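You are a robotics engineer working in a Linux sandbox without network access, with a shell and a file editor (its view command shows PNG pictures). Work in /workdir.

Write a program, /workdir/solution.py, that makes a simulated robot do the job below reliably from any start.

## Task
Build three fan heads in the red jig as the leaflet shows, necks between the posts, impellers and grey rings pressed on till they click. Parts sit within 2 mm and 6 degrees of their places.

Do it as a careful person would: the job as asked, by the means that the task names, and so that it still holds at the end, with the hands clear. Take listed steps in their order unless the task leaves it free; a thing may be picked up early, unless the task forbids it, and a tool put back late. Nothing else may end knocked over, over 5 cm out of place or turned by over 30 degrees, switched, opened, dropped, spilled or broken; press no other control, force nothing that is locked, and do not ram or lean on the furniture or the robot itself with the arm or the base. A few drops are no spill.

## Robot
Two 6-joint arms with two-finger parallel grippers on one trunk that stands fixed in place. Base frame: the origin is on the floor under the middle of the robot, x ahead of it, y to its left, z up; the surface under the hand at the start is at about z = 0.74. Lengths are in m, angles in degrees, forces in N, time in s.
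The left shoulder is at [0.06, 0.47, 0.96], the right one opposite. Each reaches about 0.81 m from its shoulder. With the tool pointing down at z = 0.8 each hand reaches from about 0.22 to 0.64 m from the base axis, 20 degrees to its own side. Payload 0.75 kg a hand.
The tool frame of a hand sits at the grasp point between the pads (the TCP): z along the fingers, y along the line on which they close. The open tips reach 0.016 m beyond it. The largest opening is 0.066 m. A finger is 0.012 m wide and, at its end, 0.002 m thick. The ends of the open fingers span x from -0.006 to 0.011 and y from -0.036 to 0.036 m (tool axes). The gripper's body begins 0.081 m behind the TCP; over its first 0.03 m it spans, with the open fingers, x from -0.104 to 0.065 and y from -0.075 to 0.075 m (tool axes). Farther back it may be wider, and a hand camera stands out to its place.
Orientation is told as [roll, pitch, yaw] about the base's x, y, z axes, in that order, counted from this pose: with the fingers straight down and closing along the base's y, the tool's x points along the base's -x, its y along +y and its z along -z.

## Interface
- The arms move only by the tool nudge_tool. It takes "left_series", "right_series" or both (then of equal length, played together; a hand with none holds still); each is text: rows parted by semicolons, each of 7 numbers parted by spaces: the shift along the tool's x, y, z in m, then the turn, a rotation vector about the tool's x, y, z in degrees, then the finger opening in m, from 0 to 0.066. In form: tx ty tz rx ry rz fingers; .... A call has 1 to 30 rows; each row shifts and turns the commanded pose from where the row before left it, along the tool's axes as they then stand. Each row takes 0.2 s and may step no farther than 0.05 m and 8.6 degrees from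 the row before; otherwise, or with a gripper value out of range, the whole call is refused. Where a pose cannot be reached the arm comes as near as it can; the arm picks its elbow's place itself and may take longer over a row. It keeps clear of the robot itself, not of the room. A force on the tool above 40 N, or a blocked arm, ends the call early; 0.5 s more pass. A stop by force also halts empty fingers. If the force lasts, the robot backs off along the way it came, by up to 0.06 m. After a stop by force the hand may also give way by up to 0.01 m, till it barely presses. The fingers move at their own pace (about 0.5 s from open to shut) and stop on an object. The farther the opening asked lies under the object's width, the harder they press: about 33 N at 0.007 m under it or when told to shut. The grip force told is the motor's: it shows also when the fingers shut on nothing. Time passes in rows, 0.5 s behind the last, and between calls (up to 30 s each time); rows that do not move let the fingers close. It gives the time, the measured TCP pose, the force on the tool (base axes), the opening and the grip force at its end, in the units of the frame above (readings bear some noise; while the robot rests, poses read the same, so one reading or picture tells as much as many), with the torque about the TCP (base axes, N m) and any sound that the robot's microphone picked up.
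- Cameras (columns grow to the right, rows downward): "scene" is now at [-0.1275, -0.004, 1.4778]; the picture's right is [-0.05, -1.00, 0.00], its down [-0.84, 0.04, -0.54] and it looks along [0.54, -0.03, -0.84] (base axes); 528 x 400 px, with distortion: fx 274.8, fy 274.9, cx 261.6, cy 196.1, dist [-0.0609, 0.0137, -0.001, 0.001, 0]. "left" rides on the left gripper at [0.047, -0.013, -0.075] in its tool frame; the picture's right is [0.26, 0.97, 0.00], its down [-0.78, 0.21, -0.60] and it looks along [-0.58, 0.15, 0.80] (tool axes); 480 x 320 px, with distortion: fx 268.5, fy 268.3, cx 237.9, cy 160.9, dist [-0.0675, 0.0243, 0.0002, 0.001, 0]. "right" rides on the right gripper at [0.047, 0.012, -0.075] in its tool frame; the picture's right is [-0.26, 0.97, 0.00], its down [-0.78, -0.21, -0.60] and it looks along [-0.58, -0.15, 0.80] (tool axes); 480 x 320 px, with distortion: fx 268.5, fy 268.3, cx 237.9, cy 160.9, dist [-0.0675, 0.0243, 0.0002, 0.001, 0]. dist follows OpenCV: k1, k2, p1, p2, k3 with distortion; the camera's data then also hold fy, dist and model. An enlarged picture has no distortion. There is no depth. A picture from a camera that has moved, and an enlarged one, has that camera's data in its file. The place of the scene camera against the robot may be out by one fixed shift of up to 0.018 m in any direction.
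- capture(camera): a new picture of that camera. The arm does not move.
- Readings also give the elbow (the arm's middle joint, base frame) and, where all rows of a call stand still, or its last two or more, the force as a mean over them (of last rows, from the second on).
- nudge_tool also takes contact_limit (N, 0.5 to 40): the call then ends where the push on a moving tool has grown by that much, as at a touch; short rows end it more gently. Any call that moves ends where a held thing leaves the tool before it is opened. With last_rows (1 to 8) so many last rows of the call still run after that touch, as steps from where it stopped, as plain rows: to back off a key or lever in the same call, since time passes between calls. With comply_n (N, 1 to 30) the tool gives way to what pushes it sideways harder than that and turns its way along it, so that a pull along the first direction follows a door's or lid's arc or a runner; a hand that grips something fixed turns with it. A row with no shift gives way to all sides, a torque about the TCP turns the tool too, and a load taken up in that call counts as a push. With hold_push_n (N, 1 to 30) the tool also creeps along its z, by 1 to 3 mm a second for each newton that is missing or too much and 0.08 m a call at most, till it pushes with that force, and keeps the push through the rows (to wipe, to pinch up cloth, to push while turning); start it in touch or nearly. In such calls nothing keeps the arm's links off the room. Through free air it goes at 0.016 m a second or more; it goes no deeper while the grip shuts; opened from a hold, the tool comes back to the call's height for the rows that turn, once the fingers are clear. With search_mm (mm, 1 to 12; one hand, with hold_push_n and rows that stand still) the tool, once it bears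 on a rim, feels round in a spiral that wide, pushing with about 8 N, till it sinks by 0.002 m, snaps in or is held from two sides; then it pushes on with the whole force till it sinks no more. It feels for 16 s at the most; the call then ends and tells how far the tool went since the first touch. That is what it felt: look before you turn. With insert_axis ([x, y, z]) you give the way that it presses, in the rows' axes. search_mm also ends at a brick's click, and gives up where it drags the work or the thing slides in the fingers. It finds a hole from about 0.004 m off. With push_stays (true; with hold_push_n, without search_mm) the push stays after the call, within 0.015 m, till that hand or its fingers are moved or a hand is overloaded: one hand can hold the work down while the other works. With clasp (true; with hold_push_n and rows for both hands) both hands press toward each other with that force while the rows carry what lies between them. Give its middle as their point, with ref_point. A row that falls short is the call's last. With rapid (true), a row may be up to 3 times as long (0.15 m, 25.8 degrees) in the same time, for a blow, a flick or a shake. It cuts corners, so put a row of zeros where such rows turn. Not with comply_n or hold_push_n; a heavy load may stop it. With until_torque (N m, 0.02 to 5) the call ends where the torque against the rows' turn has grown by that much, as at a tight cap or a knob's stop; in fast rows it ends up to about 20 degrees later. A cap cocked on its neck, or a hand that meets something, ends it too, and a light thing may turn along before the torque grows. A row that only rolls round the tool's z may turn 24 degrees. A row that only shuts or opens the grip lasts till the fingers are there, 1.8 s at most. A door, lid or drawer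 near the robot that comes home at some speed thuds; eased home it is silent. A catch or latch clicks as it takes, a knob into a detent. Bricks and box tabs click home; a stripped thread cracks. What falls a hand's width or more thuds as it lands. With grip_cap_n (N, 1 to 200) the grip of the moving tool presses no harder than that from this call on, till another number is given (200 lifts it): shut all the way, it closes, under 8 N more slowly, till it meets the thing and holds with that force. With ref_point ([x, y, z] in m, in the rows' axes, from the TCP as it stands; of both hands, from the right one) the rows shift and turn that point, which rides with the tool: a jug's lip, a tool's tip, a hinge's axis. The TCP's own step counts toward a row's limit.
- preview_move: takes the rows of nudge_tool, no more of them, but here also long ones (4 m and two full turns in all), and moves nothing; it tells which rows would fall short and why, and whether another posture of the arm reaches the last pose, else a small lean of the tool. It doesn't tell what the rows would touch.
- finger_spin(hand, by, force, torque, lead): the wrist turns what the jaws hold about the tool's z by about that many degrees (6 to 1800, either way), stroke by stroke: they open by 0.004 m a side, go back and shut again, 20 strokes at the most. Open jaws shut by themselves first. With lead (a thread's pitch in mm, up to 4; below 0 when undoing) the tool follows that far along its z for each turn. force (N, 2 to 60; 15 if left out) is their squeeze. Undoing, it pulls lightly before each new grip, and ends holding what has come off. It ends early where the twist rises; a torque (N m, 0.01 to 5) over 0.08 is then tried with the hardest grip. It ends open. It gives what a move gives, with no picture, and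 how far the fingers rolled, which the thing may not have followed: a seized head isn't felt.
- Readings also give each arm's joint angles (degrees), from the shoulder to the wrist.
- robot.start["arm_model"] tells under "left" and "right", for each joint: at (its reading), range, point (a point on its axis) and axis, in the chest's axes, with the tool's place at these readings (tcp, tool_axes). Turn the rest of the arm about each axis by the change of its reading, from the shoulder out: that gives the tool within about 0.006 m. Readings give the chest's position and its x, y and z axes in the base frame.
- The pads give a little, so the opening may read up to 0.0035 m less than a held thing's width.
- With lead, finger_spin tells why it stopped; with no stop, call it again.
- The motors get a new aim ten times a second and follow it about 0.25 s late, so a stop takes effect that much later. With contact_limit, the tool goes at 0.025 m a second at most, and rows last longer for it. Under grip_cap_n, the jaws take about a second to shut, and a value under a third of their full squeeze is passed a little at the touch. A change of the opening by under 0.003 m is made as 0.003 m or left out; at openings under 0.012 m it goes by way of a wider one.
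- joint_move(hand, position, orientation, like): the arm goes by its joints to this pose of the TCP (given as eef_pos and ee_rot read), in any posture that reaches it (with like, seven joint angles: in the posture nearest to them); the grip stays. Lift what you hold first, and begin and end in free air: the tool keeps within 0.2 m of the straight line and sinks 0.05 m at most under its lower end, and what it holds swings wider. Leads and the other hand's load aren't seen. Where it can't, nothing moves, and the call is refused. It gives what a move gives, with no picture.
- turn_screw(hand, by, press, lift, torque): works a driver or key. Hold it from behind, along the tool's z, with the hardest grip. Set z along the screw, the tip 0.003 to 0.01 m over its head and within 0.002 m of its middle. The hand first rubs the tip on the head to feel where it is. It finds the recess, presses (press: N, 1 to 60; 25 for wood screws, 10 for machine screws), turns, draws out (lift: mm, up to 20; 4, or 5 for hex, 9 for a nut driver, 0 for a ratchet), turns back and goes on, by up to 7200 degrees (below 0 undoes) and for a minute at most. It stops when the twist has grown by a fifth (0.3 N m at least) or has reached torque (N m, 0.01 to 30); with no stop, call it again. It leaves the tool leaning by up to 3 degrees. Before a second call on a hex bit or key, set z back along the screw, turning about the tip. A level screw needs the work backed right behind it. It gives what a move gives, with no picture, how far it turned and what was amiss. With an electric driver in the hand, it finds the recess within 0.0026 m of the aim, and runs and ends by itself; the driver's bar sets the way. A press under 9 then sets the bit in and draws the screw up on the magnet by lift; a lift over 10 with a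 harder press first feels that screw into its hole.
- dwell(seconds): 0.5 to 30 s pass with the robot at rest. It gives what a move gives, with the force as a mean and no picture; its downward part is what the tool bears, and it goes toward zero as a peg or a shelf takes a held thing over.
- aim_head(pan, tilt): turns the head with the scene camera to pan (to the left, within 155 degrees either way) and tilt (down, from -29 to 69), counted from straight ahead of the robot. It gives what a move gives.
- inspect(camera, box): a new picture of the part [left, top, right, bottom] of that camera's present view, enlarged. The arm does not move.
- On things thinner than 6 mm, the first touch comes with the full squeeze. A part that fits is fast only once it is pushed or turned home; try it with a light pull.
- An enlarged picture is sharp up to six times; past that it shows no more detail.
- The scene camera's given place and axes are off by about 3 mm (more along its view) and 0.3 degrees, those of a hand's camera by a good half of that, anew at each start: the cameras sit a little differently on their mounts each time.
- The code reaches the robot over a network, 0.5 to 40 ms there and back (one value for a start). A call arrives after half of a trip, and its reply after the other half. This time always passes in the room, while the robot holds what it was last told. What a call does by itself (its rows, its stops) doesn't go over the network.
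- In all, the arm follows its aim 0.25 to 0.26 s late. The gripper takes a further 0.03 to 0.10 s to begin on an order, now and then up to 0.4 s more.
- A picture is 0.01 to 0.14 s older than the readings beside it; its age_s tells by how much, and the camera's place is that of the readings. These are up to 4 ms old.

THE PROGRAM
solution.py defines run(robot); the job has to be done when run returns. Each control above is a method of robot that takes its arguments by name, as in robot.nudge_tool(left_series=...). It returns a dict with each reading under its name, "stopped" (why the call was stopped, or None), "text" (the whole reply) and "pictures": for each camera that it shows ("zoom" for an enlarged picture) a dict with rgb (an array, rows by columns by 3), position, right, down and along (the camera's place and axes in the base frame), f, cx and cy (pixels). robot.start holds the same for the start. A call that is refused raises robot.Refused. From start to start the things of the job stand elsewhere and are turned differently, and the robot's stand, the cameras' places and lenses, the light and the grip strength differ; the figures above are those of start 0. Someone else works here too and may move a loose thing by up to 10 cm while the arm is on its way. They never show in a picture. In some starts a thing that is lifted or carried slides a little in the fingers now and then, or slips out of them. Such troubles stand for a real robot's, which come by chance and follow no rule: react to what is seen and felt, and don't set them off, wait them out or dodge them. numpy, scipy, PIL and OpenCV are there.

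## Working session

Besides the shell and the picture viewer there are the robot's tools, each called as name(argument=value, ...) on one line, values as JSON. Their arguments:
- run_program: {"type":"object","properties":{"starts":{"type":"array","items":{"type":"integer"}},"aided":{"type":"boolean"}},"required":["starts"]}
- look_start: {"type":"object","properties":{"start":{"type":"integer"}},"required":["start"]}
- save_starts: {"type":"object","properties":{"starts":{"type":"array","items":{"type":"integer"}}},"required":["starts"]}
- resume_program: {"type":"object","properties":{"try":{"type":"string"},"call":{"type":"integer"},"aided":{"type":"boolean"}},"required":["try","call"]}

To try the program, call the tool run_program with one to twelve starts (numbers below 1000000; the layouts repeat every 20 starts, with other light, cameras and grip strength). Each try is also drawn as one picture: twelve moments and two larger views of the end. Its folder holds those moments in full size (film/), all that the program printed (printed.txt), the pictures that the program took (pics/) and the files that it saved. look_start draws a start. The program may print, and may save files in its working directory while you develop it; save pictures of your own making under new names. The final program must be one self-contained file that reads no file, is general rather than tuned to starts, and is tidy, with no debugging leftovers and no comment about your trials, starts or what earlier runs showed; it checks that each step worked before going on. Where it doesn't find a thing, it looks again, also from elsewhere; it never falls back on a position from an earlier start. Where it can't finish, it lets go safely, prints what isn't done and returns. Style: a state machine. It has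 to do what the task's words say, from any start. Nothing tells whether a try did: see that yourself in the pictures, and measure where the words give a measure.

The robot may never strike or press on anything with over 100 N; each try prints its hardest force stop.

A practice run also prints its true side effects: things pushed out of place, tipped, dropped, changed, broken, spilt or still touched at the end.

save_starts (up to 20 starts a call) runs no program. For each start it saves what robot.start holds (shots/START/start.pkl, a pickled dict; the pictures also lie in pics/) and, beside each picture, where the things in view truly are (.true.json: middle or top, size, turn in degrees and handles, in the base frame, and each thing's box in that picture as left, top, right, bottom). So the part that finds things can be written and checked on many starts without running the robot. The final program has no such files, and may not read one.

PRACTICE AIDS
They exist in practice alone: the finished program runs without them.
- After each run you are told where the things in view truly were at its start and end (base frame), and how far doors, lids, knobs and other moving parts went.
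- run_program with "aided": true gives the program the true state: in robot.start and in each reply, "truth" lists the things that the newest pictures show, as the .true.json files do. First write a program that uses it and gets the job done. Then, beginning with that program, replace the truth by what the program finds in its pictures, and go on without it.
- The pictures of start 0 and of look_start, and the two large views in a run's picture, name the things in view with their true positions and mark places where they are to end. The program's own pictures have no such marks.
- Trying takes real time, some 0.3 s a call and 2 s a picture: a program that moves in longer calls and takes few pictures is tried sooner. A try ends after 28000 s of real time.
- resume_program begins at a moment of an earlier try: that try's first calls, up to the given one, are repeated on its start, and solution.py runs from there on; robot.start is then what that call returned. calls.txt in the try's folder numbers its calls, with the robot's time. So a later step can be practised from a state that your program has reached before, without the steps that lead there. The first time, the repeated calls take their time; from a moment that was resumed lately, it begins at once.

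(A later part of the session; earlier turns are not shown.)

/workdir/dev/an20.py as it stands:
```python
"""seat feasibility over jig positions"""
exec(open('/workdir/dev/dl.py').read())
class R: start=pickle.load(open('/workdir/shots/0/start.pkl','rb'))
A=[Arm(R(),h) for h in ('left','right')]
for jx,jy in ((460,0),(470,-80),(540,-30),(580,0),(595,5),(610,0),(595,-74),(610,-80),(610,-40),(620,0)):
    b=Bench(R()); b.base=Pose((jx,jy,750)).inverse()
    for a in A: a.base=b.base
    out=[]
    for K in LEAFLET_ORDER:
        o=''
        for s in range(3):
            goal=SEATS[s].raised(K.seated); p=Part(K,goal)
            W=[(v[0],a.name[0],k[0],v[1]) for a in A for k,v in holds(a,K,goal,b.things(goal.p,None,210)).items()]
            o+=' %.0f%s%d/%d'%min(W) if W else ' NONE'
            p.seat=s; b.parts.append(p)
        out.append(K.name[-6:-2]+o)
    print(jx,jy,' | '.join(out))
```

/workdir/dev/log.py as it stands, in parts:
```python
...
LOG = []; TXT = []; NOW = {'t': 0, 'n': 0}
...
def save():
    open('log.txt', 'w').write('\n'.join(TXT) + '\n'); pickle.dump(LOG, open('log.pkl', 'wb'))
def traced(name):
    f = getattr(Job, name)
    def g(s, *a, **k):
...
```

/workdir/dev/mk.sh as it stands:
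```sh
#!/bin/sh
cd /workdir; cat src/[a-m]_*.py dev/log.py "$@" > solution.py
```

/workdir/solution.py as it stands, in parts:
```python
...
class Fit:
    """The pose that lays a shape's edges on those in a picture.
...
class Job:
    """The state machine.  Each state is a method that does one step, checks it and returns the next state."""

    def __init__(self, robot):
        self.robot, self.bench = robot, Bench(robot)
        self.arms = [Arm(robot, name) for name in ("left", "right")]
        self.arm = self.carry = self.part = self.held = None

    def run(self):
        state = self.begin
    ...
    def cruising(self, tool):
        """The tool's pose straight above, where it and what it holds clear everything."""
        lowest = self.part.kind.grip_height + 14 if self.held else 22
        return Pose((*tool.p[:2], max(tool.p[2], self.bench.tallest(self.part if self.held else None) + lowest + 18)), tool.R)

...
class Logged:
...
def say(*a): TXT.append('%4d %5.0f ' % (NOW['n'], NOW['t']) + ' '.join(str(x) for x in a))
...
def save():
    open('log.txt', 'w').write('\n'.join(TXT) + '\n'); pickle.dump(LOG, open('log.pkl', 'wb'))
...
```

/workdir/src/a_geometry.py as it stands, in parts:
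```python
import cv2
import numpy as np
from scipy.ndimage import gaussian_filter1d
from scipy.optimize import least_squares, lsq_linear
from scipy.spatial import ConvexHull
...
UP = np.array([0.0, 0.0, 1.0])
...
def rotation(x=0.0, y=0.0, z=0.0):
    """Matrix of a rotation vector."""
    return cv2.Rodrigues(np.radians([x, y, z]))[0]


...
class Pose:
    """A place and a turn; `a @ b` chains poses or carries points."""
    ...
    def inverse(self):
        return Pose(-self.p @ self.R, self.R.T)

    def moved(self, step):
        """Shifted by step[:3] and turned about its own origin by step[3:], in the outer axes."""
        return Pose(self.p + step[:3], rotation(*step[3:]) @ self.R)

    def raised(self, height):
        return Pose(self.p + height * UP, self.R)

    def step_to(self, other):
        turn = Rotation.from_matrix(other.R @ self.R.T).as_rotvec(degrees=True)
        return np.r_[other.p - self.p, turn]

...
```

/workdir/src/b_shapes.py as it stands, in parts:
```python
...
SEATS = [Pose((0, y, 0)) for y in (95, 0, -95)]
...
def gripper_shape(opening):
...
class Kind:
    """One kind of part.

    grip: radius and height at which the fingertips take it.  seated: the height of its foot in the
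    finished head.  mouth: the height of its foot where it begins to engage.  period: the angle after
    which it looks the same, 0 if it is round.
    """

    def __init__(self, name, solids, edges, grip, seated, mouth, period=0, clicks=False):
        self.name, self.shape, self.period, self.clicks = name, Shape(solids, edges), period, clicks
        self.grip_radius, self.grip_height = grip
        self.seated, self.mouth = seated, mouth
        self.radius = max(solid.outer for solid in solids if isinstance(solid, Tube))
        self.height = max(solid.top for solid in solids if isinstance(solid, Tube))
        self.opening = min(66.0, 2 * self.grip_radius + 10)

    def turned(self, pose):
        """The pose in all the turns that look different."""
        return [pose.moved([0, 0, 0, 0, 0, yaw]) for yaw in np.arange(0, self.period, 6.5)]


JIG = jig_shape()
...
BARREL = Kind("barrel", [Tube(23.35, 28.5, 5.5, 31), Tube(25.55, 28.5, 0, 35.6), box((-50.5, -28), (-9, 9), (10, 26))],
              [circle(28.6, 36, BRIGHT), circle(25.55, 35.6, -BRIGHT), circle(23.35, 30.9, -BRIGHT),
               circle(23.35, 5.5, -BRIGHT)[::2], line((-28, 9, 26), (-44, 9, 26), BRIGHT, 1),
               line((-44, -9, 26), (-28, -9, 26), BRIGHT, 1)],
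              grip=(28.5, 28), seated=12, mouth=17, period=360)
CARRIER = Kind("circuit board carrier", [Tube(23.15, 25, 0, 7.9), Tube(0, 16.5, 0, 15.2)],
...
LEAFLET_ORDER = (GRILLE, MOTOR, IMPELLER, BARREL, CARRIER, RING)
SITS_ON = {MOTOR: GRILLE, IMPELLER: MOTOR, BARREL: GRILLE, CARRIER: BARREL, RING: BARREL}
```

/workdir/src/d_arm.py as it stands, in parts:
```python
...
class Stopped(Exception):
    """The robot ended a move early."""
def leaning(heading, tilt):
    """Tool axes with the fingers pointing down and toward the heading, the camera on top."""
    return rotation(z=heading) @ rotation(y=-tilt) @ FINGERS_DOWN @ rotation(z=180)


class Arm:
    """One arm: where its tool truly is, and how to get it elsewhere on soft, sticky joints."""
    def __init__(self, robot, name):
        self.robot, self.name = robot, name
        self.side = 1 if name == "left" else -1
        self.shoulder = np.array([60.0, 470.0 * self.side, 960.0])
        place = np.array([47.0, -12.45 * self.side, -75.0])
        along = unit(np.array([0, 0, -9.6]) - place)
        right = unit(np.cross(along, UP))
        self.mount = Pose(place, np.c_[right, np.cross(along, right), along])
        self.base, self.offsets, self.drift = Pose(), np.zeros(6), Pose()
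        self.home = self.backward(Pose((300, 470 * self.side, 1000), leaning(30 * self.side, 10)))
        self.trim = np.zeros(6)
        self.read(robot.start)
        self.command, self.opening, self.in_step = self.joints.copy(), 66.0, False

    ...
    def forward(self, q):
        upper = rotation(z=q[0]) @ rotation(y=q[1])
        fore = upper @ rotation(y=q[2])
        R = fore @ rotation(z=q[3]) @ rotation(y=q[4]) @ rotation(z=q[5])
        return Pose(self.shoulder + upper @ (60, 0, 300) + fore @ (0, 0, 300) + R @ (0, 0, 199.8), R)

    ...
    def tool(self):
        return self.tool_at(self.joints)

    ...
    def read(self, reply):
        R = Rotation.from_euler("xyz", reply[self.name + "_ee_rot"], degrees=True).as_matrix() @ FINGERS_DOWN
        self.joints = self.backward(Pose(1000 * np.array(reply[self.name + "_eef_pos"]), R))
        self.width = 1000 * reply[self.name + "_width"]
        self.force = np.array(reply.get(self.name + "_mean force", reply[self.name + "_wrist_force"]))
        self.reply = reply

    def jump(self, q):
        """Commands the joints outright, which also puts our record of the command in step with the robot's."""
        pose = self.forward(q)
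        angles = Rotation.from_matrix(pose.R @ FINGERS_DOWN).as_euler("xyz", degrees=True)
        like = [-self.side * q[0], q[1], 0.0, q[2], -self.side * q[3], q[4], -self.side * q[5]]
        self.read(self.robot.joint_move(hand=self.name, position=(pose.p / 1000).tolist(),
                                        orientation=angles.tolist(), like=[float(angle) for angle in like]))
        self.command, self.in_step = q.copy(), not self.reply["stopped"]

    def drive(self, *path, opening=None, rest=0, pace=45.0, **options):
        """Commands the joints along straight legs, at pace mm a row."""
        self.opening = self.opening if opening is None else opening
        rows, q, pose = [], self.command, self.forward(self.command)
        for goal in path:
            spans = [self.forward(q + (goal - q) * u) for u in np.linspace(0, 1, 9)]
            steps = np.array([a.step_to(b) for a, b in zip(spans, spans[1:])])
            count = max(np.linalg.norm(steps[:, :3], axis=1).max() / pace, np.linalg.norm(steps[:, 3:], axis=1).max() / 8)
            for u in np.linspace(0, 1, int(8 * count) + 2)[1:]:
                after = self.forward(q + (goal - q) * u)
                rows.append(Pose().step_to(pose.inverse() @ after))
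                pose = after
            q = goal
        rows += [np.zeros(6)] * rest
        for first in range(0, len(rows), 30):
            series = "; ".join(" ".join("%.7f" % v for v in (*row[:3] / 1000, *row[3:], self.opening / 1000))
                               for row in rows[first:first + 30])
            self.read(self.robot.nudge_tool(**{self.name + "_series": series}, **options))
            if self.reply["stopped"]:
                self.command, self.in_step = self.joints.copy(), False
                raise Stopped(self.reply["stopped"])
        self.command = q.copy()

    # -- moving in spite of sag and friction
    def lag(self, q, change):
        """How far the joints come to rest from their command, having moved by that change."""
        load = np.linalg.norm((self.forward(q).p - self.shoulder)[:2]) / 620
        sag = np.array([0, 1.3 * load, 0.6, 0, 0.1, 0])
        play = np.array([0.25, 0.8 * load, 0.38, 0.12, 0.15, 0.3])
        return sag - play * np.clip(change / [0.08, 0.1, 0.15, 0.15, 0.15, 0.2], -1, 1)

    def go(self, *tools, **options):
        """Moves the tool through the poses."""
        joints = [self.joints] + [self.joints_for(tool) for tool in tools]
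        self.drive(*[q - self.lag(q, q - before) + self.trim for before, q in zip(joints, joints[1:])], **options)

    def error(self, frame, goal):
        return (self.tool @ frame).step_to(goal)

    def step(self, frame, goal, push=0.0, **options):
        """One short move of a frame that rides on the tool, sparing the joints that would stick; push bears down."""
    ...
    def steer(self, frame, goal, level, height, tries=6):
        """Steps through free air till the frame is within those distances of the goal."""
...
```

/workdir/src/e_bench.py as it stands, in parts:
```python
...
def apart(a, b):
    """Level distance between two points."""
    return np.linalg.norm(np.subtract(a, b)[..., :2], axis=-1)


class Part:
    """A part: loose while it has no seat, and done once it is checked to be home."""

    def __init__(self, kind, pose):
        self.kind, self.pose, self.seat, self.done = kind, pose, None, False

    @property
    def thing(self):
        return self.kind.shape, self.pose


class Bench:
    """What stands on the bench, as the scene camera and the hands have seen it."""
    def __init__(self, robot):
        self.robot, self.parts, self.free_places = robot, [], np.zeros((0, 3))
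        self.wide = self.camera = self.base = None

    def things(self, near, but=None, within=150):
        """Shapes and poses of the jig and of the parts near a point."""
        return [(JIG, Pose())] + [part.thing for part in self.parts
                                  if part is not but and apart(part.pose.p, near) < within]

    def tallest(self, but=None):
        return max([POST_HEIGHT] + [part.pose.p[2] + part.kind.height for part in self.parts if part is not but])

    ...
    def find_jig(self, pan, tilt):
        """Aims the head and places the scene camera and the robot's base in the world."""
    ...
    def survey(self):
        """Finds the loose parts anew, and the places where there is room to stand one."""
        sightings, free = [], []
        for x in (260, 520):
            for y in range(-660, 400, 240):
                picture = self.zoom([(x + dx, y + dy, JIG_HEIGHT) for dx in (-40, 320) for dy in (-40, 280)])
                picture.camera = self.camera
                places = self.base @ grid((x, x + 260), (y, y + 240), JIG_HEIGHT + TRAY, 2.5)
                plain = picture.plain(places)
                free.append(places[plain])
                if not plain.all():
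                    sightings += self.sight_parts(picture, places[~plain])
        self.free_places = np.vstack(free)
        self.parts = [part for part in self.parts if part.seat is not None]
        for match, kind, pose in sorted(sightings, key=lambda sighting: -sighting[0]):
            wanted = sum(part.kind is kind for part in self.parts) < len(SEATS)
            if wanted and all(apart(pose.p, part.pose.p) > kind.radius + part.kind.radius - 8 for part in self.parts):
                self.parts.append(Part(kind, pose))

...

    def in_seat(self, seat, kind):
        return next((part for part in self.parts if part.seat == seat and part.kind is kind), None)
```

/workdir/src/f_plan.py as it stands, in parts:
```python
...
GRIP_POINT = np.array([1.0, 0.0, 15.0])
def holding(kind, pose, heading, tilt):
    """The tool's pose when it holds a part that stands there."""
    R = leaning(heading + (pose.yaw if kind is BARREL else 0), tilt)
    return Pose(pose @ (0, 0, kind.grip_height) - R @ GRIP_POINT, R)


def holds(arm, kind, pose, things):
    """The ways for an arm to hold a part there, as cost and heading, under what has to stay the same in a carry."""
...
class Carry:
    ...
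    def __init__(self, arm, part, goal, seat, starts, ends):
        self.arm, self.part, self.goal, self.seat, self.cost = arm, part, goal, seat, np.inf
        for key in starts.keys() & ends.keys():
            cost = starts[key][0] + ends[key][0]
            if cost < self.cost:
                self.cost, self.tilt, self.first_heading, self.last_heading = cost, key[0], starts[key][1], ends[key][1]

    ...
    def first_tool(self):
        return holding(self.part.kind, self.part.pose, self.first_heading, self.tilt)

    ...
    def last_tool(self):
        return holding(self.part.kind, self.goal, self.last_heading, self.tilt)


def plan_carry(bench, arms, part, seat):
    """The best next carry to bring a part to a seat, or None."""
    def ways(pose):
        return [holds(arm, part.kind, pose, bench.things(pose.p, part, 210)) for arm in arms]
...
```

```bash
cd /workdir; ls -la runs/014_start6/log.pkl runs/015_start12/log.pkl; df -h /workdir | tail -1; du -sh runs; cp src/g_job.py dev/old_job.txt; python3 - <<'E'
def sub(f,a,b):
    s=open(f).read(); assert s.count(a)==1,(f,a,s.count(a)); open(f,'w').write(s.replace(a,b))
f='src/a_geometry.py'
sub(f,"import cv2\n","from collections import Counter\n\nimport cv2\n")
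sub(f,"import least_squares, lsq_linear","import least_squares")
f='src/d_arm.py'
sub(f,"""        self.trim = np.zeros(6)
        self.read""","""        self.trim, self.clicks = np.zeros(6), 0
        self.read""")
sub(f,"""        self.reply = reply
""","""        self.clicks += str(reply.get("heard")).count("snap")
        if reply["stopped"] or "out of reach" in reply["text"]:
            self.command, self.in_step = self.joints - self.lag(self.joints, 0), False
            raise Stopped(reply["stopped"] or "a pose was out of reach")
""")
sub(f,"""        self.read(robot.start)
""","""        self.read(dict(robot.start, stopped=None, text=""))
""")
sub(f,"self.command, self.in_step = q.copy(), not self.reply[\"stopped\"]","self.command, self.in_step = q.copy(), True")
sub(f,"""            if self.reply["stopped"]:
                self.command, self.in_step = self.joints.copy(), False
                raise Stopped(self.reply["stopped"])
        self.command = q.copy()
""","""            self.command = commands[min(first + 30, len(rows)) - 1]
""")
sub(f,"""        rows, q, pose = [], self.command, self.forward(self.command)
        for goal in path:
            spans = [self.forward(q + (goal - q) * u) for u in np.linspace(0, 1, 9)]
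            steps = np.array([a.step_to(b) for a, b in zip(spans, spans[1:])])
            count = max(np.linalg.norm(steps[:, :3], axis=1).max() / pace, np.linalg.norm(steps[:, 3:], axis=1).max() / 8)
            for u in np.linspace(0, 1, int(8 * count) + 2)[1:]:
                after = self.forward(q + (goal - q) * u)
                rows.append(Pose().step_to(pose.inverse() @ after))
                pose = after
            q = goal
        rows += [np.zeros(6)] * rest
""","""        commands = [self.command]
        for goal in path:
            steps = self.rows(np.linspace(commands[-1], goal, 9))
            count = 8 * np.linalg.norm(steps.reshape(-1, 2, 3), axis=2) / (pace, 8)
            commands += list(np.linspace(commands[-1], goal, int(count.max()) + 2)[1:])
        commands += commands[-1:] * rest
        rows = self.rows(commands)
""")
sub(f,"commands[min(first + 30, len(rows)) - 1]","commands[min(first + 30, len(rows))]")
sub(f,"""    def drive(self, *path, opening=None, rest=0, pace=45.0, **options):""","""    def rows(self, commands):
        \"\"\"The steps between successive joint commands, each in the tool's axes.\"\"\"
        poses = [self.forward(q) for q in commands]
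        return np.array([Pose().step_to(before.inverse() @ after) for before, after in zip(poses, poses[1:])])

    def drive(self, *path, opening=None, rest=0, pace=45.0):""")
sub(f,"""series}, **options))""","""series}))""")
f='src/e_bench.py'
sub(f,'''    """A part: loose while it has no seat, and done once it is checked to be home."""

    def __init__(self, kind, pose):
        self.kind, self.pose, self.seat, self.done = kind, pose, None, False
''','''    """A part: loose while it has no seat, and done once it is checked to be home."""

    def __init__(self, kind, pose):
        self.kind, self.pose, self.seat = kind, pose, None
        self.clicked = self.done = False
''')
sub(f,"""        self.wide = self.camera = self.base = None
""","""        self.wide = self.camera = self.base = None
        self.mistakes = []
""")
sub(f,"""            if wanted and all(""","""            refuted = sum(other.kind is kind and apart(other.pose.p, pose.p) < 8 for other in self.mistakes) > 1
            if wanted and not refuted and all(""")
sub(f,"""    def in_seat(self""","""    def forget(self, part):
        \"\"\"Notes that a part is not where it was thought to be.\"\"\"
        self.parts.remove(part)
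        self.mistakes.append(part)

    def in_seat(self""")
f='src/f_plan.py'
sub(f,"""        self.arm, self.part, self.goal, self.seat, self.cost = arm, part, goal, seat, np.inf
""","""        self.arm, self.part, self.goal, self.seat, self.cost = arm, part, goal, seat, np.inf
        self.origin = part.pose, part.seat
""")
sub(f,"""        return holding(self.part.kind, self.goal, self.last_heading, self.tilt)
""","""        return holding(self.part.kind, self.goal, self.last_heading, self.tilt)

    def turn_back(self):
        \"\"\"Makes the place that the part came from the goal.\"\"\"
        (self.goal, self.seat), self.last_heading = self.origin, self.first_heading
""")
E
cat > src/g_job.py <<'E'


# ---------------------------------------------------------------- the job

PATIENCE = 90  # states that one part of one head may take
HEAD_AIMS = (0, 45), (12, 40), (-12, 52)
FINGERTIPS = Pose(GRIP_POINT)


class Job:
    """The state machine.  Each state is a method that does one step, checks it and returns the next state."""

    def __init__(self, robot):
        self.robot, self.bench = robot, Bench(robot)
        self.arms = [Arm(robot, name) for name in ("left", "right")]
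        self.seats, self.wanted, self.spent = list(range(len(SEATS))), None, Counter()
        self.arm, self.carry, self.part, self.target = self.arms[0], None, None, None
        self.held, self.best_match = None, 0.0  # the part's pose in the tool, and how well it has been seen there

    def run(self):
        state = self.begin
        while state and self.spent[self.wanted] < PATIENCE + 20:
            self.spent[self.wanted] += 1
            try:
                state = self.abandon() if self.spent[self.wanted] == PATIENCE else state()
            except (Stopped, self.robot.Refused) as reason:
                state = self.setback(f"a move was cut short: {reason}", self.recover)
        missing = [f"{kind.name} of head {seat + 1}" for kind, seat in self.bench.missing(range(len(SEATS)))]
        print("Not done: " + ", ".join(missing) if missing else "All three fan heads are built.")

    def setback(self, what, state):
        print(f"{self.wanted[0].name}, head {self.wanted[1] + 1}: {what}" if self.wanted else what)
        return state

    # -- looking

    def gripper(self):
        return gripper_shape(self.arm.width), self.arm.tool

    def sight(self, picture, doubt, radius=0.0, starts=(), slack=1.3):
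        """Fits the part to a picture, round where it is thought to be."""
        others = self.bench.things(self.part.pose.p, self.part, 110) + [self.gripper()]
        return Fit(picture, self.part.kind.shape, self.part.pose, doubt, others, radius, starts, slack)

    def sight_anyhow(self, picture, doubt, enough):
        """Like sight, but widens the search to other places and tilts till the match is good enough."""
        best, pose = self.sight(picture, doubt), self.part.pose
        for radius, tilt in ((4, 8), (12, 20)):
            if best.match < enough:
                starts = [pose.moved([0, 0, 0, *rotation(z=way) @ (tilt, 0, 0)]) for way in range(0, 360, 60)]
                fit = self.sight(picture, [5, 5, 3, 8, 8, 10], radius, starts + self.part.kind.turned(pose), 2.5)
                best = fit if fit.match > best.match + 0.05 else best
        return best

    def register(self, picture):
        """Corrects the arm's idea of its place by the jig."""
        others = [self.gripper()] + [part.thing for part in self.bench.parts if part is self.part or part.seat is not None]
        fit = Fit(picture, JIG, Pose(), [1.5, 1.5, 1.5, 0.3, 0.3, 0.3], others, radius=3)
        if fit.match > 0.6 and fit.count > 30:
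            self.arm.drift = fit.pose.inverse() @ self.arm.drift
            picture.camera = self.arm.tool @ self.arm.mount

    def grips(self):
        """Whether the fingers are shut on something as wide as the part."""
        return self.arm.opening == 0 and abs(self.arm.width + 1.6 - 2 * self.part.kind.grip_radius) < 3.5

    def watch(self, over_jig=True):
        """Measures how the part sits in the fingers and where it is; False if it is not seen there."""
        arm, part = self.arm, self.part
        picture, part.pose = arm.picture(), arm.tool @ self.held
        fit = self.sight_anyhow(picture, [0.5, 0.5, 0.3, 1, 1, 2], max(0.5, 0.8 * self.best_match))
        if fit.match < 0.4 or not self.grips():
            return False
        part.pose, self.held = fit.pose, arm.tool.inverse() @ fit.pose
        self.best_match = fit.match
        if over_jig:
            self.register(picture)
            part.pose = arm.tool @ self.held
        return True

    def askew(self):
        """Whether the part has slid too far in the fingers to be fitted as planned."""
        kind = self.part.kind
        planned = self.carry.last_tool.inverse() @ self.carry.goal
        shift = np.linalg.norm(self.held @ (0, 0, kind.grip_height) - GRIP_POINT)
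        return shift > 5 or (planned.inverse() @ self.held).tilt > 9

    # -- moving

    def cruising(self, tool):
        """The tool's pose straight above, where it and what it holds clear everything."""
        lowest = self.part.kind.grip_height + 14 if self.held else 22
        return tool.raised(max(0, self.bench.tallest(self.part if self.held else None) + lowest + 18 - tool.p[2]))

    def travel(self, tool, **options):
        self.arm.go(self.cruising(self.arm.tool), self.cruising(tool), tool, rest=1, **options)

    def park(self, *arms):
        for arm in arms:
            if np.abs(arm.joints - arm.home).max() > 5:
                arm.go(arm.tool.raised(max(0, 110 - arm.tool.p[2])))
                arm.drive(arm.home, opening=66.0)

    def let_go(self):
        arm, part = self.arm, self.part
        part.pose, self.held = arm.tool @ self.held, None
        arm.drive(opening=part.kind.opening, rest=2)
        arm.go(arm.tool.raised(15), arm.tool.raised(35), rest=1)

    # -- states: getting ready

    def begin(self):
        """Clears the view and finds the jig."""
        for arm in self.arms:
            arm.jump(arm.home)
        if not any(self.bench.find_jig(*aim) for aim in HEAD_AIMS):
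            return self.setback("the jig is not to be seen", self.finish)
        return self.calibrate

    def calibrate(self):
        """Learns how each arm errs from views of the jig and of its own fingers."""
        for self.arm in self.arms:
            self.arm.base, self.arm.offsets = self.bench.base, np.zeros(6)
            learnt = self.study_jig()
            self.park(self.arm)
            if not learnt:
                self.spent[None] += PATIENCE // 4
                return self.setback(f"the {self.arm.name} hand does not see the jig well", self.begin)
        return self.survey

    def study_jig(self):
        arm, sightings, mounts = self.arm, [], []
        for y, back, height, turn, tilt, opening in ((95, 40, 130, 25, 40, 66), (0, 140, 140, 45, 50, 66), (95, 0, 80, 15, 30, 45),
                                                     (48, 60, 100, 55, 38, 45), (95, 60, 110, -25, 40, 66), (48, 20, 80, -18, 30, 55)):
            above = np.array([0, y * arm.side, height])
            bearing = arm.bearing(above)
            views = (Pose(above - rotation(z=bearing)[:, 0] * distance, leaning(bearing + arm.side * turn, tilt))
                     for distance in range(back, 300, 5))
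            view = next(filter(arm.reaches, views), None)
            if view is None:
                continue
            arm.go(view, opening=opening, rest=2)
            picture = arm.picture()
            jig = Fit(picture, JIG, Pose(), [25, 25, 15, 4, 4, 4], [self.gripper()], 12 if sightings else 40, slack=4 if sightings else 8)
            fingers = Fit(picture, *self.gripper(), [1.5, 1.5, 1.5, 0.2, 0.2, 0.2], radius=3)
            if fingers.match > 0.6:
                mounts.append(arm.mount.step_to(fingers.pose.inverse() @ picture.camera))
            if jig.match > 0.7:
                sightings.append((arm.joints, jig.pose.inverse() @ picture.camera))
                arm.calibrate(sightings)
        if len(sightings) < 3 or not mounts:
            return False
        arm.mount = arm.mount.moved(np.median(mounts, axis=0))
        arm.calibrate(sightings)
        return True

    def survey(self):
        """Finds the loose parts."""
        self.park(*self.arms)
        self.bench.survey()
        return self.choose

    def choose(self):
        """Picks the leaflet's next step, and a part and an arm for it."""
        bench = self.bench
        if not bench.missing(self.seats):
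            return self.inspect
        self.wanted = kind, seat = bench.missing(self.seats)[0]
        loose = sorted((part for part in bench.parts if part.kind is kind and part.seat is None),
                       key=lambda part: (part is not self.part, apart(part.pose.p, SEATS[seat].p)))
        parts = [bench.in_seat(seat, kind)] if bench.in_seat(seat, kind) else loose
        self.carry = next(filter(None, (plan_carry(bench, self.arms, part, seat) for part in parts)), None)
        if self.carry is None:
            return self.setback("none is found within reach", self.look_again)
        self.arm, self.part = self.carry.arm, self.carry.part
        self.park(*(arm for arm in self.arms if arm is not self.arm))
        return self.approach

    def look_again(self):
        """Turns the head for another view of the bench."""
        self.spent[self.wanted] += 15
        if self.spent[self.wanted] >= PATIENCE:
            return self.abandon
        self.park(*self.arms)
        first = self.spent[self.wanted] // 16 % len(HEAD_AIMS)
        if not any(self.bench.find_jig(*aim) for aim in HEAD_AIMS[first:] + HEAD_AIMS[:first]):
            return self.setback("the jig is not to be seen", self.finish)
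        return self.survey

    # -- states: fetching a part

    def approach(self):
        """Looks at the part from above."""
        arm, part = self.arm, self.part
        arm.drift, arm.trim = Pose(), np.zeros(6)
        self.travel(self.carry.first_tool.raised(45), opening=66.0)
        fit = self.sight(arm.picture(), [8, 8, 0.3, 0.5, 0.5, 10], 16, part.kind.turned(part.pose))
        if fit.match < 0.5:
            self.bench.forget(part)
            return self.setback("it is not where it was", self.survey)
        moved, part.pose = apart(fit.pose.p, part.pose.p) > 7, fit.pose
        return self.choose if moved else self.grasp

    def grasp(self):
        """Brings the fingertips down round the part and shuts them."""
        arm, part, kind = self.arm, self.part, self.part.kind
        clear = kind.height - kind.grip_height + 9
        arm.go(self.carry.first_tool.raised(clear), opening=kind.opening, rest=1)
        fit = self.sight(arm.picture(), [2, 2, 0.3, 0.5, 0.5, 3], 4)
        if fit.match < 0.45:
            return self.approach
        part.pose = fit.pose
        self.carry.origin = part.pose, part.seat
        goal = self.carry.first_tool @ FINGERTIPS
        arm.steer(FINGERTIPS, goal.raised(clear), 1.5, 4)
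        arm.steer(FINGERTIPS, goal.raised(1.5), 2.0, 2.5)
        arm.steer(FINGERTIPS, goal, 1.3, 0.7, 10)
        if np.linalg.norm(arm.error(FINGERTIPS, goal)[:3]) > 2.8:
            return self.setback("the fingers do not get round it", self.approach)
        arm.drive(opening=0.0, rest=3)
        self.held, self.best_match = arm.tool.inverse() @ part.pose, 0.7
        if not self.grips():
            self.let_go()
            return self.setback("the fingers missed it", self.approach)
        return self.lift

    def lift(self):
        self.part.seat = None
        self.arm.go(self.arm.tool.raised(25), rest=1)
        if not self.watch(over_jig=False):
            return self.lose_sight
        return self.transport

    def transport(self):
        """Carries the part to a little above its goal."""
        arm, part, carry = self.arm, self.part, self.carry
        if self.askew() and carry.origin[1] is None:
            carry.turn_back()
        if carry.seat is None:
            self.travel(carry.last_tool.raised(14))
            return self.put_down
        below = self.bench.in_seat(carry.seat, SITS_ON.get(part.kind))
        yaw = 0 if part.kind is BARREL else (carry.last_tool @ self.held).yaw
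        self.target = Pose((below.pose if below else carry.goal).p * (1, 1, 0), rotation(z=yaw))
        self.travel(self.target.raised(part.kind.entry + 18) @ self.held.inverse())
        return self.align

    def put_down(self):
        """Stands the part on the bench, to be taken up anew."""
        arm, part, carry = self.arm, self.part, self.carry
        self.watch(over_jig=False)
        taken_at = (self.held.inverse() @ GRIP_POINT)[2]
        goal = (carry.last_tool @ FINGERTIPS).raised(taken_at - part.kind.grip_height)
        arm.step(FINGERTIPS, goal.raised(3))
        arm.step(FINGERTIPS, goal, push=2.5)
        self.let_go()
        part.pose = Pose((*part.pose.p[:2], carry.goal.p[2]), rotation(z=part.pose.yaw))
        return self.choose

    # -- states: fitting a part

    def align(self):
        """Centres the part just over the mouth of what it goes into."""
        arm, kind = self.arm, self.part.kind
        for height in (kind.entry + 5, kind.mouth + 3):
            if not self.watch():
                return self.lose_sight
            if self.askew() and self.carry.origin[1] is None:
                return self.setback("it has slid in the fingers", self.transport)
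            arm.steer(self.held, self.target.raised(height), 0.9, 1.5)
        if np.hypot(*arm.error(self.held, self.target)[:2]) > 1.6:
            return self.setback("the arm does not settle", self.align)
        return self.lower

    def lower(self):
        """Lets the part down till it rests on the one below."""
        arm, part, kind = self.arm, self.part, self.part.kind
        part.seat, arm.clicks = self.carry.seat, 0
        for push in (2, 2, 2, 4, 6, 8):
            arm.step(self.held, self.target.raised(max(kind.seated, (arm.tool @ self.held).p[2] - 7)), push=push, rest=1)
            if not self.watch():
                return self.lose_sight
            if part.pose.p[2] < kind.seated + kind.leeway and part.pose.tilt < 4:
                return self.press if kind.clicks and not part.clicked else self.settle
        part.seat = None
        arm.go(arm.tool.raised(8))
        return self.setback("it sticks", self.align)

    def press(self):
        """Presses harder and harder till the click."""
        arm, part = self.arm, self.part
        for push in range(6, 34, 3):
            if arm.clicks or np.linalg.norm(arm.force) > 35:
                break
            arm.step(self.held, self.target.raised(part.pose.p[2]), push=push, rest=1)
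            if not arm.clicks and not (self.watch() and part.pose.tilt < 5 and apart(part.pose.p, self.target.p) < 2.5):
                break
        arm.step(self.held, self.target.raised((arm.tool @ self.held).p[2]), push=1, rest=1)
        part.clicked = arm.clicks > 0
        return self.release

    def settle(self):
        """Presses the part home lightly, and nudges it to the middle of the seat."""
        arm, part = self.arm, self.part
        middle = Pose(SEATS[part.seat].p, self.target.R)
        arm.step(self.held, self.target.raised(part.pose.p[2]), push=7)
        for _ in range(5):
            arm.step(self.held, middle.raised((arm.tool @ self.held).p[2]), push=1, rest=1)
            if not self.watch() or apart(part.pose.p, middle.p) < 0.7:
                break
        return self.release

    def release(self):
        self.let_go()
        self.arm.drive(opening=66.0, rest=2)
        return self.verify

    def verify(self):
        """Looks whether the part is home; if it is not, it will be taken up again."""
        arm, part, kind = self.arm, self.part, self.part.kind
        home = SEATS[part.seat].raised(kind.seated)
        for second_look in (False, True):
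            if second_look:
                self.travel(self.carry.last_tool.raised(50), opening=66.0)
            picture = arm.picture()
            self.register(picture)
            fit = self.sight_anyhow(picture, [1, 1, 0.5, 1, 1, 3], 0.6)
            if fit.match < 0.45:
                continue
            part.pose, (x, y, z) = fit.pose, fit.pose.p - home.p
            turn = fit.pose.yaw if kind is BARREL else 0
            if np.hypot(x, y) < 2 and abs(z) < kind.leeway and max(fit.pose.tilt, abs(turn)) < 4:
                if kind.clicks and not part.clicked:
                    return self.setback("no click was heard", self.choose)
                part.pose, part.done = Pose(home.p + (x, y, 0), rotation(z=fit.pose.yaw)), True
                return self.choose
        if fit.match < 0.45:
            self.bench.forget(part)
            return self.setback("it is not in its seat", self.survey)
        return self.setback("it does not sit right", self.choose)

    # -- states: mishaps and the end

    def lose_sight(self):
        """The part is not seen in the fingers: it is put back if it is still felt there."""
        if not self.grips():
            return self.setback("it slipped out of the fingers", self.recover)
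        if self.part.seat is not None:
            return self.release
        self.carry.turn_back()
        return self.setback("it is not seen in the fingers", self.transport)

    def recover(self):
        """Lifts the hand clear after a stop, and goes on from what it then holds."""
        arm, part = self.arm, self.part
        fitting = self.held and part.seat is not None
        if fitting:
            part.clicked |= arm.clicks > 0
            self.let_go()
        for stopped in (arm for arm in self.arms if not arm.in_step):
            stopped.go(stopped.tool.raised(np.clip(120 - stopped.tool.p[2], 0, 15 if fitting else 45)))
            stopped.jump(stopped.command)
        if self.wanted is None:
            return self.begin
        if self.held and self.grips():
            return self.transport
        if self.held:
            self.held, seat = None, self.carry.seat
            if seat is not None and apart(arm.tool @ GRIP_POINT, SEATS[seat].p) < 40:
                part.pose, part.seat = self.target.raised(part.kind.seated), seat
            else:
                self.bench.parts.remove(part)
        arm.go(self.cruising(arm.tool))
        arm.drive(opening=66.0, rest=3)
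        return self.verify if part in self.bench.parts and part.seat is not None and not part.done else self.survey

    def abandon(self):
        """Gives up the head in hand, after putting down what the fingers hold."""
        if self.wanted is None:
            return self.finish
        self.seats = [seat for seat in self.seats if seat != self.wanted[1]]
        if not self.held:
            return self.choose
        self.carry.turn_back()
        return self.transport if self.part.seat is None and self.carry.seat is None else self.release

    def inspect(self):
        """Looks the finished heads over once more."""
        self.park(*self.arms)
        return self.finish

    def finish(self):
        self.park(*self.arms)
        return None
E
python3 - <<'E'
def sub(f,a,b):
    s=open(f).read(); assert s.count(a)==1,(f,a,s.count(a)); open(f,'w').write(s.replace(a,b))
f='/workdir/src/b_shapes.py'
sub(f,"""    finished head.  mouth: the height of its foot where it begins to engage.  period: the angle after
    which it looks the same, 0 if it is round.
""","""    finished head.  mouth: the height of its foot where it begins to engage; entry: where it begins to
    pass close by other parts.  period: the angle after which it looks the same, 0 if it is round.
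""")
sub(f,"grip, seated, mouth, period=0, clicks=False):","grip, seated, mouth, entry=0, period=0, clicks=False):")
sub(f,"""        self.seated, self.mouth = seated, mouth
""","""        self.seated, self.mouth, self.entry = seated, mouth, max(mouth, entry)
        self.leeway = np.clip((mouth - seated) / 2, 2.2, 3.2)
""")
sub(f,"mouth=17, period=360","mouth=17, entry=41, period=360")
f='/workdir/src/e_bench.py'
s=open(f).read()
s+='''
    def missing(self, seats):
        """The kinds and seats still to be done, in the leaflet's order."""
        done = [(part.kind, part.seat) for part in self.parts if part.done]
        return [(kind, seat) for kind in LEAFLET_ORDER for seat in seats if (kind, seat) not in done]
'''
open(f,'w').write(s)
E
cat > dev/x5.py <<'E'
def traced(name):
    f = getattr(Job, name)
    def g(s, *a, **k):
        NOW['state'] = name; c = s.carry
        if name == 'approach': x = (s.arm.name, s.part.kind.name, s.part.pose.p, 'seat', c.seat, 't%d h%d/%d c%.0f' % (c.tilt, c.first_heading, c.last_heading, c.cost))
        elif name == 'lift': x = ('w', s.arm.width, 'e', s.arm.error(FINGERTIPS, c.first_tool @ FINGERTIPS))
        elif name == 'lower': x = (s.arm.error(s.held, s.target.raised(s.part.kind.mouth)),)
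        else: x = ()
        say(name.upper(), *x); p = s.part
        r = f(s, *a, **k)
        if name == 'verify' and p.seat is not None: say('   SEATED', p.kind.name, p.seat, p.done, p.pose.p - SEATS[p.seat].raised(p.kind.seated).p)
        if name == 'survey': say('   FOUND', len(s.bench.parts), Counter(p.kind.name[-4:] for p in s.bench.parts if p.seat is None))
        return r
    g.__name__ = name; setattr(Job, name, g)
for n in dir(Job):
    if n in 'begin calibrate survey look_again approach grasp lift transport put_down align lower press settle release verify lose_sight recover abandon inspect finish search upright'.split(): traced(n)
_sb = Job.setback
def _setback(s, what, state): say('### SETBACK', what); return _sb(s, '[%d] %s' % (NOW['n'], what), state)
Job.setback = _setback
_w = Job.watch
def _watch(s, *a, **k):
    h = s.held; r = _w(s, *a, **k); t = s.arm.tool
    say('    watch', r, 'slide', (t @ h).step_to(t @ s.held), *(('at', Pose(s.target.p + s.part.kind.seated * UP, s.target.R).step_to(s.part.pose), 'f', s.arm.force) if s.target and NOW['state'] not in ('lift', 'put_down') else ()))
    return r
Job.watch = _watch
_st = Arm.step
def _step(s, frame, goal, push=0.0, **k):
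    r = _st(s, frame, goal, push, **k)
    if push: say('    push', push, 'f', s.force)
    return r
Arm.step = _step
def run(robot):
    t=time.time()
    try: Job(Logged(robot)).run()
    except Exception: traceback.print_exc(file=sys.stdout)
    save(); print('real %.0f cpu %.0f calls %d'%(time.time()-t,time.process_time(),NOW['n']))
E
dev/mk.sh dev/x5.py; python3 -c "import solution"; python3 -m pyflakes solution.py 2>&1 | head
```

```text
-rw-r--r-- 1 agent agent 28894090 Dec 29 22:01 runs/014_start6/log.pkl
-rw-r--r-- 1 agent agent 72125883 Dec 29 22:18 runs/015_start12/log.pkl
/dev/vda        252G  2.1G   80G   3% /
663M	runs
python3.13: No module named pyflakes
```

```bash
cd /workdir; python3 - <<'E'
s=open('dev/log.py').read()
s=s.replace("""    open('log.txt', 'w').write('\\n'.join(TXT) + '\\n'); pickle.dump(LOG, open('log.pkl', 'wb'))""","""    with open('log.txt', 'w') as f: f.write('\\n'.join(TXT) + '\\n')
    with open('log.pkl', 'wb') as f: pickle.dump(LOG, f)""")
open('dev/log.py','w').write(s)
E
grep -n "with open" dev/log.py; dev/mk.sh dev/x5.py
```

```text
38:    with open('log.txt', 'w') as f: f.write('\n'.join(TXT) + '\n')
39:    with open('log.pkl', 'wb') as f: pickle.dump(LOG, f)
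```

run_program(starts=[39])

```text
start 39: the program ran to its end; ended at 1069 s after 1112 calls; force stops 0; side effects: none; picture: runs/018_start39/film.png
truly, at the start (base frame, m): rear grille middle [0.579, 0.246, 0.752], turned -97.0 degrees; small motor middle [0.55, -0.285, 0.758], turned 37.0 degrees; head barrel middle [0.495, 0.274, 0.762], turned -114.0 degrees; circuit board carrier middle [0.704, -0.276, 0.752], turned 171.0 degrees; rear grille middle [0.609, 0.335, 0.752], turned -75.0 degrees; small motor middle [0.553, -0.374, 0.758], turned 46.0 degrees; head barrel middle [0.522, 0.36, 0.762], turned -109.0 degrees; circuit board carrier middle [0.709, -0.366, 0.752], turned -11.0 degrees; rear grille middle [0.634, 0.419, 0.752], turned 94.0 degrees; small motor middle [0.558, -0.466, 0.758], turned -62.0 degrees; head barrel middle [0.546, 0.444, 0.762], turned -103.0 degrees; circuit board carrier middle [0.711, -0.454, 0.752], turned -64.0 degrees; black impeller middle [0.617, -0.284, 0.752], turned 98.0 degrees; grey front ring middle [0.663, 0.225, 0.75], turned -137.0 degrees; black impeller middle [0.626, -0.372, 0.752], turned 166.0 degrees; grey front ring middle [0.688, 0.307, 0.75], turned -113.0 degrees
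truly, at the end (base frame, m): rear grille middle [0.593, 0.085, 0.758], turned -81.0 degrees; head barrel middle [0.583, -0.01, 0.78], turned -90.0 degrees; circuit board carrier middle [0.594, -0.01, 0.801], turned -172.0 degrees; rear grille middle [0.594, -0.01, 0.758], turned -154.0 degrees; head barrel middle [0.583, -0.104, 0.78], turned -89.0 degrees; circuit board carrier middle [0.594, -0.104, 0.801], turned 9.0 degrees; rear grille middle [0.593, -0.104, 0.758], turned 15.0 degrees; head barrel middle [0.546, 0.444, 0.762], turned -103.0 degrees; circuit board carrier middle [0.711, -0.454, 0.752], turned -64.0 degrees; grey front ring middle [0.594, -0.01, 0.804], turned -170.0 degrees; grey front ring middle [0.594, -0.104, 0.804], turned 167.0 degrees; black impeller middle [0.627, -0.46, 0.752], turned 159.0 degrees; grey front ring middle [0.716, 0.393, 0.75], turned 146.0 degrees; housing tray middle [0.599, 0.336, 0.745], turned -107.0 degrees; motor tray middle [0.633, -0.37, 0.745], turned -87.0 degrees
impeller, head 1: [323] the fingers missed it
impeller, head 1: [337] the fingers missed it
impeller, head 1: [358] the fingers missed it
impeller, head 1: [368] the fingers missed it
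impeller, head 1: [385] the fingers missed it
impeller, head 1: [395] the fingers missed it
impeller, head 1: [411] the fingers missed it
impeller, head 1: [419] the fingers missed it
impeller, head 1: [428] the fingers missed it
impeller, head 1: [442] the fingers missed it
impeller, head 1: [450] the fingers missed it
impeller, head 1: [460] the fingers missed it
impeller, head 1: [469] the fingers missed it
impeller, head 1: [481] the fingers missed it
impeller, head 1: [491] the fingers missed it
impeller, head 1: [501] the fingers missed it
impeller, head 1: [510] the fingers missed it
impeller, head 1: [520] the fingers missed it
impeller, head 1: [528] the fingers missed it
impeller, head 1: [538] the fingers missed it
impeller, head 1: [548] the fingers missed it
impeller, head 1: [557] the fingers missed it
impeller, head 1: [573] the fingers missed it
impeller, head 1: [583] the fingers missed it
impeller, head 1: [594] the fingers missed it
impeller, head 1: [602] the fingers missed it
impeller, head 1: [613] the fingers missed it
impeller, head 1: [624] the fingers missed it
impeller, head 1: [632] the fingers missed it
impeller, head 1: [646] the fingers missed it
impeller, head 1: [659] the fingers missed it
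impeller, head 1: [667] the fingers missed it
impeller, head 1: [680] the fingers missed it
impeller, head 1: [693] the fingers missed it
impeller, head 1: [703] the fingers missed it
impeller, head 1: [714] the fingers missed it
impeller, head 1: [723] the fingers missed it
impeller, head 1: [732] the fingers missed it
impeller, head 1: [746] the fingers missed it
impeller, head 1: [761] the fingers missed it
impeller, head 1: [774] the fingers missed it
impeller, head 2: [799] the arm does not settle
barrel, head 3: [938] it sticks
Not done: impeller of head 1, barrel of head 1, circuit board carrier of head 1, grey ring of head 1
real 950 cpu 66 calls 1112
```

run_program(starts=[20])

```text
start 20: the program ran to its end; ended at 908 s after 865 calls; force stops 0; side effects: none; picture: runs/019_start20/film.png
truly, at the start (base frame, m): rear grille middle [0.57, 0.167, 0.752], turned -80.0 degrees; small motor middle [0.528, -0.301, 0.758], turned 22.0 degrees; head barrel middle [0.481, 0.169, 0.762], turned -97.0 degrees; circuit board carrier middle [0.679, -0.333, 0.752], turned 156.0 degrees; rear grille middle [0.572, 0.261, 0.752], turned -57.0 degrees; small motor middle [0.508, -0.388, 0.758], turned 31.0 degrees; head barrel middle [0.481, 0.259, 0.762], turned -91.0 degrees; circuit board carrier middle [0.66, -0.42, 0.752], turned -26.0 degrees; rear grille middle [0.571, 0.349, 0.752], turned 111.0 degrees; small motor middle [0.489, -0.479, 0.758], turned -77.0 degrees; head barrel middle [0.48, 0.347, 0.762], turned -85.0 degrees; circuit board carrier middle [0.64, -0.506, 0.752], turned -79.0 degrees; black impeller middle [0.594, -0.317, 0.752], turned 83.0 degrees; grey front ring middle [0.656, 0.172, 0.75], turned -120.0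 degrees; black impeller middle [0.58, -0.405, 0.752], turned 151.0 degrees; grey front ring middle [0.655, 0.258, 0.75], turned -95.0 degrees
truly, at the end (base frame, m): head barrel middle [0.584, 0.035, 0.78], turned -89.0 degrees; circuit board carrier middle [0.595, 0.035, 0.801], turned -134.0 degrees; rear grille middle [0.593, -0.06, 0.758], turned -136.0 degrees; head barrel middle [0.582, -0.061, 0.78], turned -90.0 degrees; circuit board carrier middle [0.593, -0.061, 0.801], turned 10.0 degrees; rear grille middle [0.593, -0.155, 0.758], turned 18.0 degrees; head barrel middle [0.582, -0.155, 0.78], turned -90.0 degrees; circuit board carrier middle [0.593, -0.154, 0.801], turned -41.0 degrees; grey front ring middle [0.594, 0.035, 0.804], turned -134.0 degrees; grey front ring middle [0.593, -0.061, 0.804], turned -168.0 degrees; grey front ring middle [0.593, -0.155, 0.804], turned 92.0 degrees; cable box middle [0.448, 0.722, 0.75], turned -82.0 degrees; motor tray middle [0.587, -0.405, 0.745], turned -101.0 degrees; housing tray middle [0.562, 0.259, 0.745], turned -90.0 degrees; spare cell box middle [0.539, 0.718, 0.752], turned -96.0 degrees
All three fan heads are built.
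real 944 cpu 57 calls 865
```

```bash
cd /workdir; ls runs | tail -3; awk '$1>=296 && $1<=372' runs/018_start39/log.txt | cut -c1-160; grep -h SEATED runs/019_start20/log.txt runs/018_start39/log.txt | cut -c1-100
```

```text
017_start0
018_start39
019_start20
 298   351 LIFT w 14.3 e [ 0.2 -0.1 -0.3 -0.   0.   0.4]
 300   352       fit impeller 0.97/115 [-0.   0.1 -0.1  0.1 -0.1  0.1]
 300   352     watch True slide [-0.   0.1 -0.1  0.1 -0.1  0.1]
 300   352 TRANSPORT
 301   356 PUT_DOWN
 302   356       fit impeller 0.78/117 [-0.   0.  -0.   0.3  0.3  0. ]
 302   356       fit impeller 0.78/117 [-0.1  0.  -0.   0.5  0.5  0. ]
 302   356       fit impeller 0.78/117 [-0.1  0.  -0.   0.5  0.5  0. ]
 302   356     watch True slide [-0.   0.  -0.   0.3  0.3  0. ]
 304   358     push 2.5 f [-4.2 -7.   8.3]
 309   370 APPROACH left impeller [-240.6   18.7   -9.7] seat 0 t30 h-48/-16 c1
 311   374       fit impeller 0.90/210 [ 1.8  0.7 -0.1 -0.1 -0.   0.3]
 311   374 GRASP
 313   376       fit impeller 0.81/167 [-0.2 -0.3  0.  -0.1 -0.  -0.2]
 323   384 ### SETBACK the fingers missed it
 323   384 APPROACH left impeller [-239.1   19.2   -9.7] seat 0 t30 h-48/-16 c1
 325   386       fit impeller 0.89/209 [ 2.5 -2.8  0.1 -0.   0.  -0. ]
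 325   386 GRASP
 327   387       fit impeller 0.80/163 [ 0.1 -0.2 -0.1  0.  -0.1  0. ]
 337   395 ### SETBACK the fingers missed it
 337   395 APPROACH left impeller [-236.5   16.2   -9.8] seat 0 t30 h-48/-16 c1
 339   397       fit impeller 0.88/210 [ 1.4  0.3  0.1 -0.   0.1  0.2]
 339   397 GRASP
 341   398       fit impeller 0.80/160 [-0.3 -0.5  0.1  0.  -0.  -0. ]
 358   411 ### SETBACK the fingers missed it
 358   411 APPROACH left impeller [-235.5   16.    -9.6] seat 0 t30 h-48/-16 c1
 360   413       fit impeller 0.88/209 [ 3.  -0.2 -0.  -0.   0.  -0.1]
 360   413 GRASP
 362   414       fit impeller 0.83/167 [-0.  -0.6  0.1 -0.1  0.  -0. ]
 368   420 ### SETBACK the fingers missed it
 368   420 APPROACH left impeller [-232.5   15.2   -9.6] seat 0 t30 h-48/-16 c1
 370   421       fit impeller 0.87/209 [ 1.8 -1.5 -0.  -0.   0.1 -0. ]
 370   421 GRASP
 372   422       fit impeller 0.81/161 [-0.1 -0.2  0.1  0.  -0.1 -0.2]
  79   108    SEATED rear grille 0 True [ 0.1 -0.5  0. ]
 128   156    SEATED rear grille 1 True [-0.3 -0.1  0. ]
 174   203    SEATED rear grille 2 True [-0.3  0.4  0. ]
 226   254    SEATED motor 0 True [ 0.2 -0.2  0. ]
 263   289    SEATED motor 1 True [0.2 0.2 0. ]
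 295   316    SEATED motor 2 True [-0.1 -0.4  0. ]
 336   356    SEATED impeller 0 True [0.2 0.2 0. ]
 373   388    SEATED impeller 1 True [ 0.1 -0.2  0. ]
 409   417    SEATED impeller 2 True [-0.3 -1.2  0. ]
 449   452    SEATED barrel 0 True [1.1 1.  0. ]
 514   526    SEATED barrel 1 True [-0.3  0.1  0. ]
 580   626    SEATED barrel 2 True [-0.5 -0.   0. ]
 642   688    SEATED circuit board carrier 0 True [ 1.4 -0.   0. ]
 677   717    SEATED circuit board carrier 1 True [-1.2 -0.1  0. ]
 704   748    SEATED circuit board carrier 2 True [-0.5 -0.6  0. ]
 743   784    SEATED grey ring 0 True [1.6 0.1 0. ]
 795   832    SEATED grey ring 1 True [-0.2 -1.   0. ]
 862   899    SEATED grey ring 2 True [0.5 0.1 0. ]
  79   106    SEATED rear grille 0 True [-0.1  0.2  0. ]
 129   165    SEATED rear grille 1 True [0.  0.2 0. ]
 179   226    SEATED rear grille 2 True [0.1 0.  0. ]
 225   269    SEATED motor 0 True [-0.2 -0.4  0. ]
 264   308    SEATED motor 1 True [0.4 0.8 0. ]
 290   336    SEATED motor 2 True [0.3 0.3 0. ]
 816   792    SEATED impeller 1 True [-0.4 -1.   0. ]
 852   821    SEATED impeller 2 True [0.5 0.3 0. ]
 886   858    SEATED barrel 1 True [ 1.1 -0.7  0. ]
 953   927    SEATED barrel 2 True [0.3 0.2 0. ]
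 982   949    SEATED circuit board carrier 1 True [0.5 0.2 0. ]
1017   983    SEATED circuit board carrier 2 True [-0.4 -0.1  0. ]
1053  1013    SEATED grey ring 1 True [ 0.6 -0.3  0. ]
1110  1065    SEATED grey ring 2 True [0.6 0.4 0. ]
```

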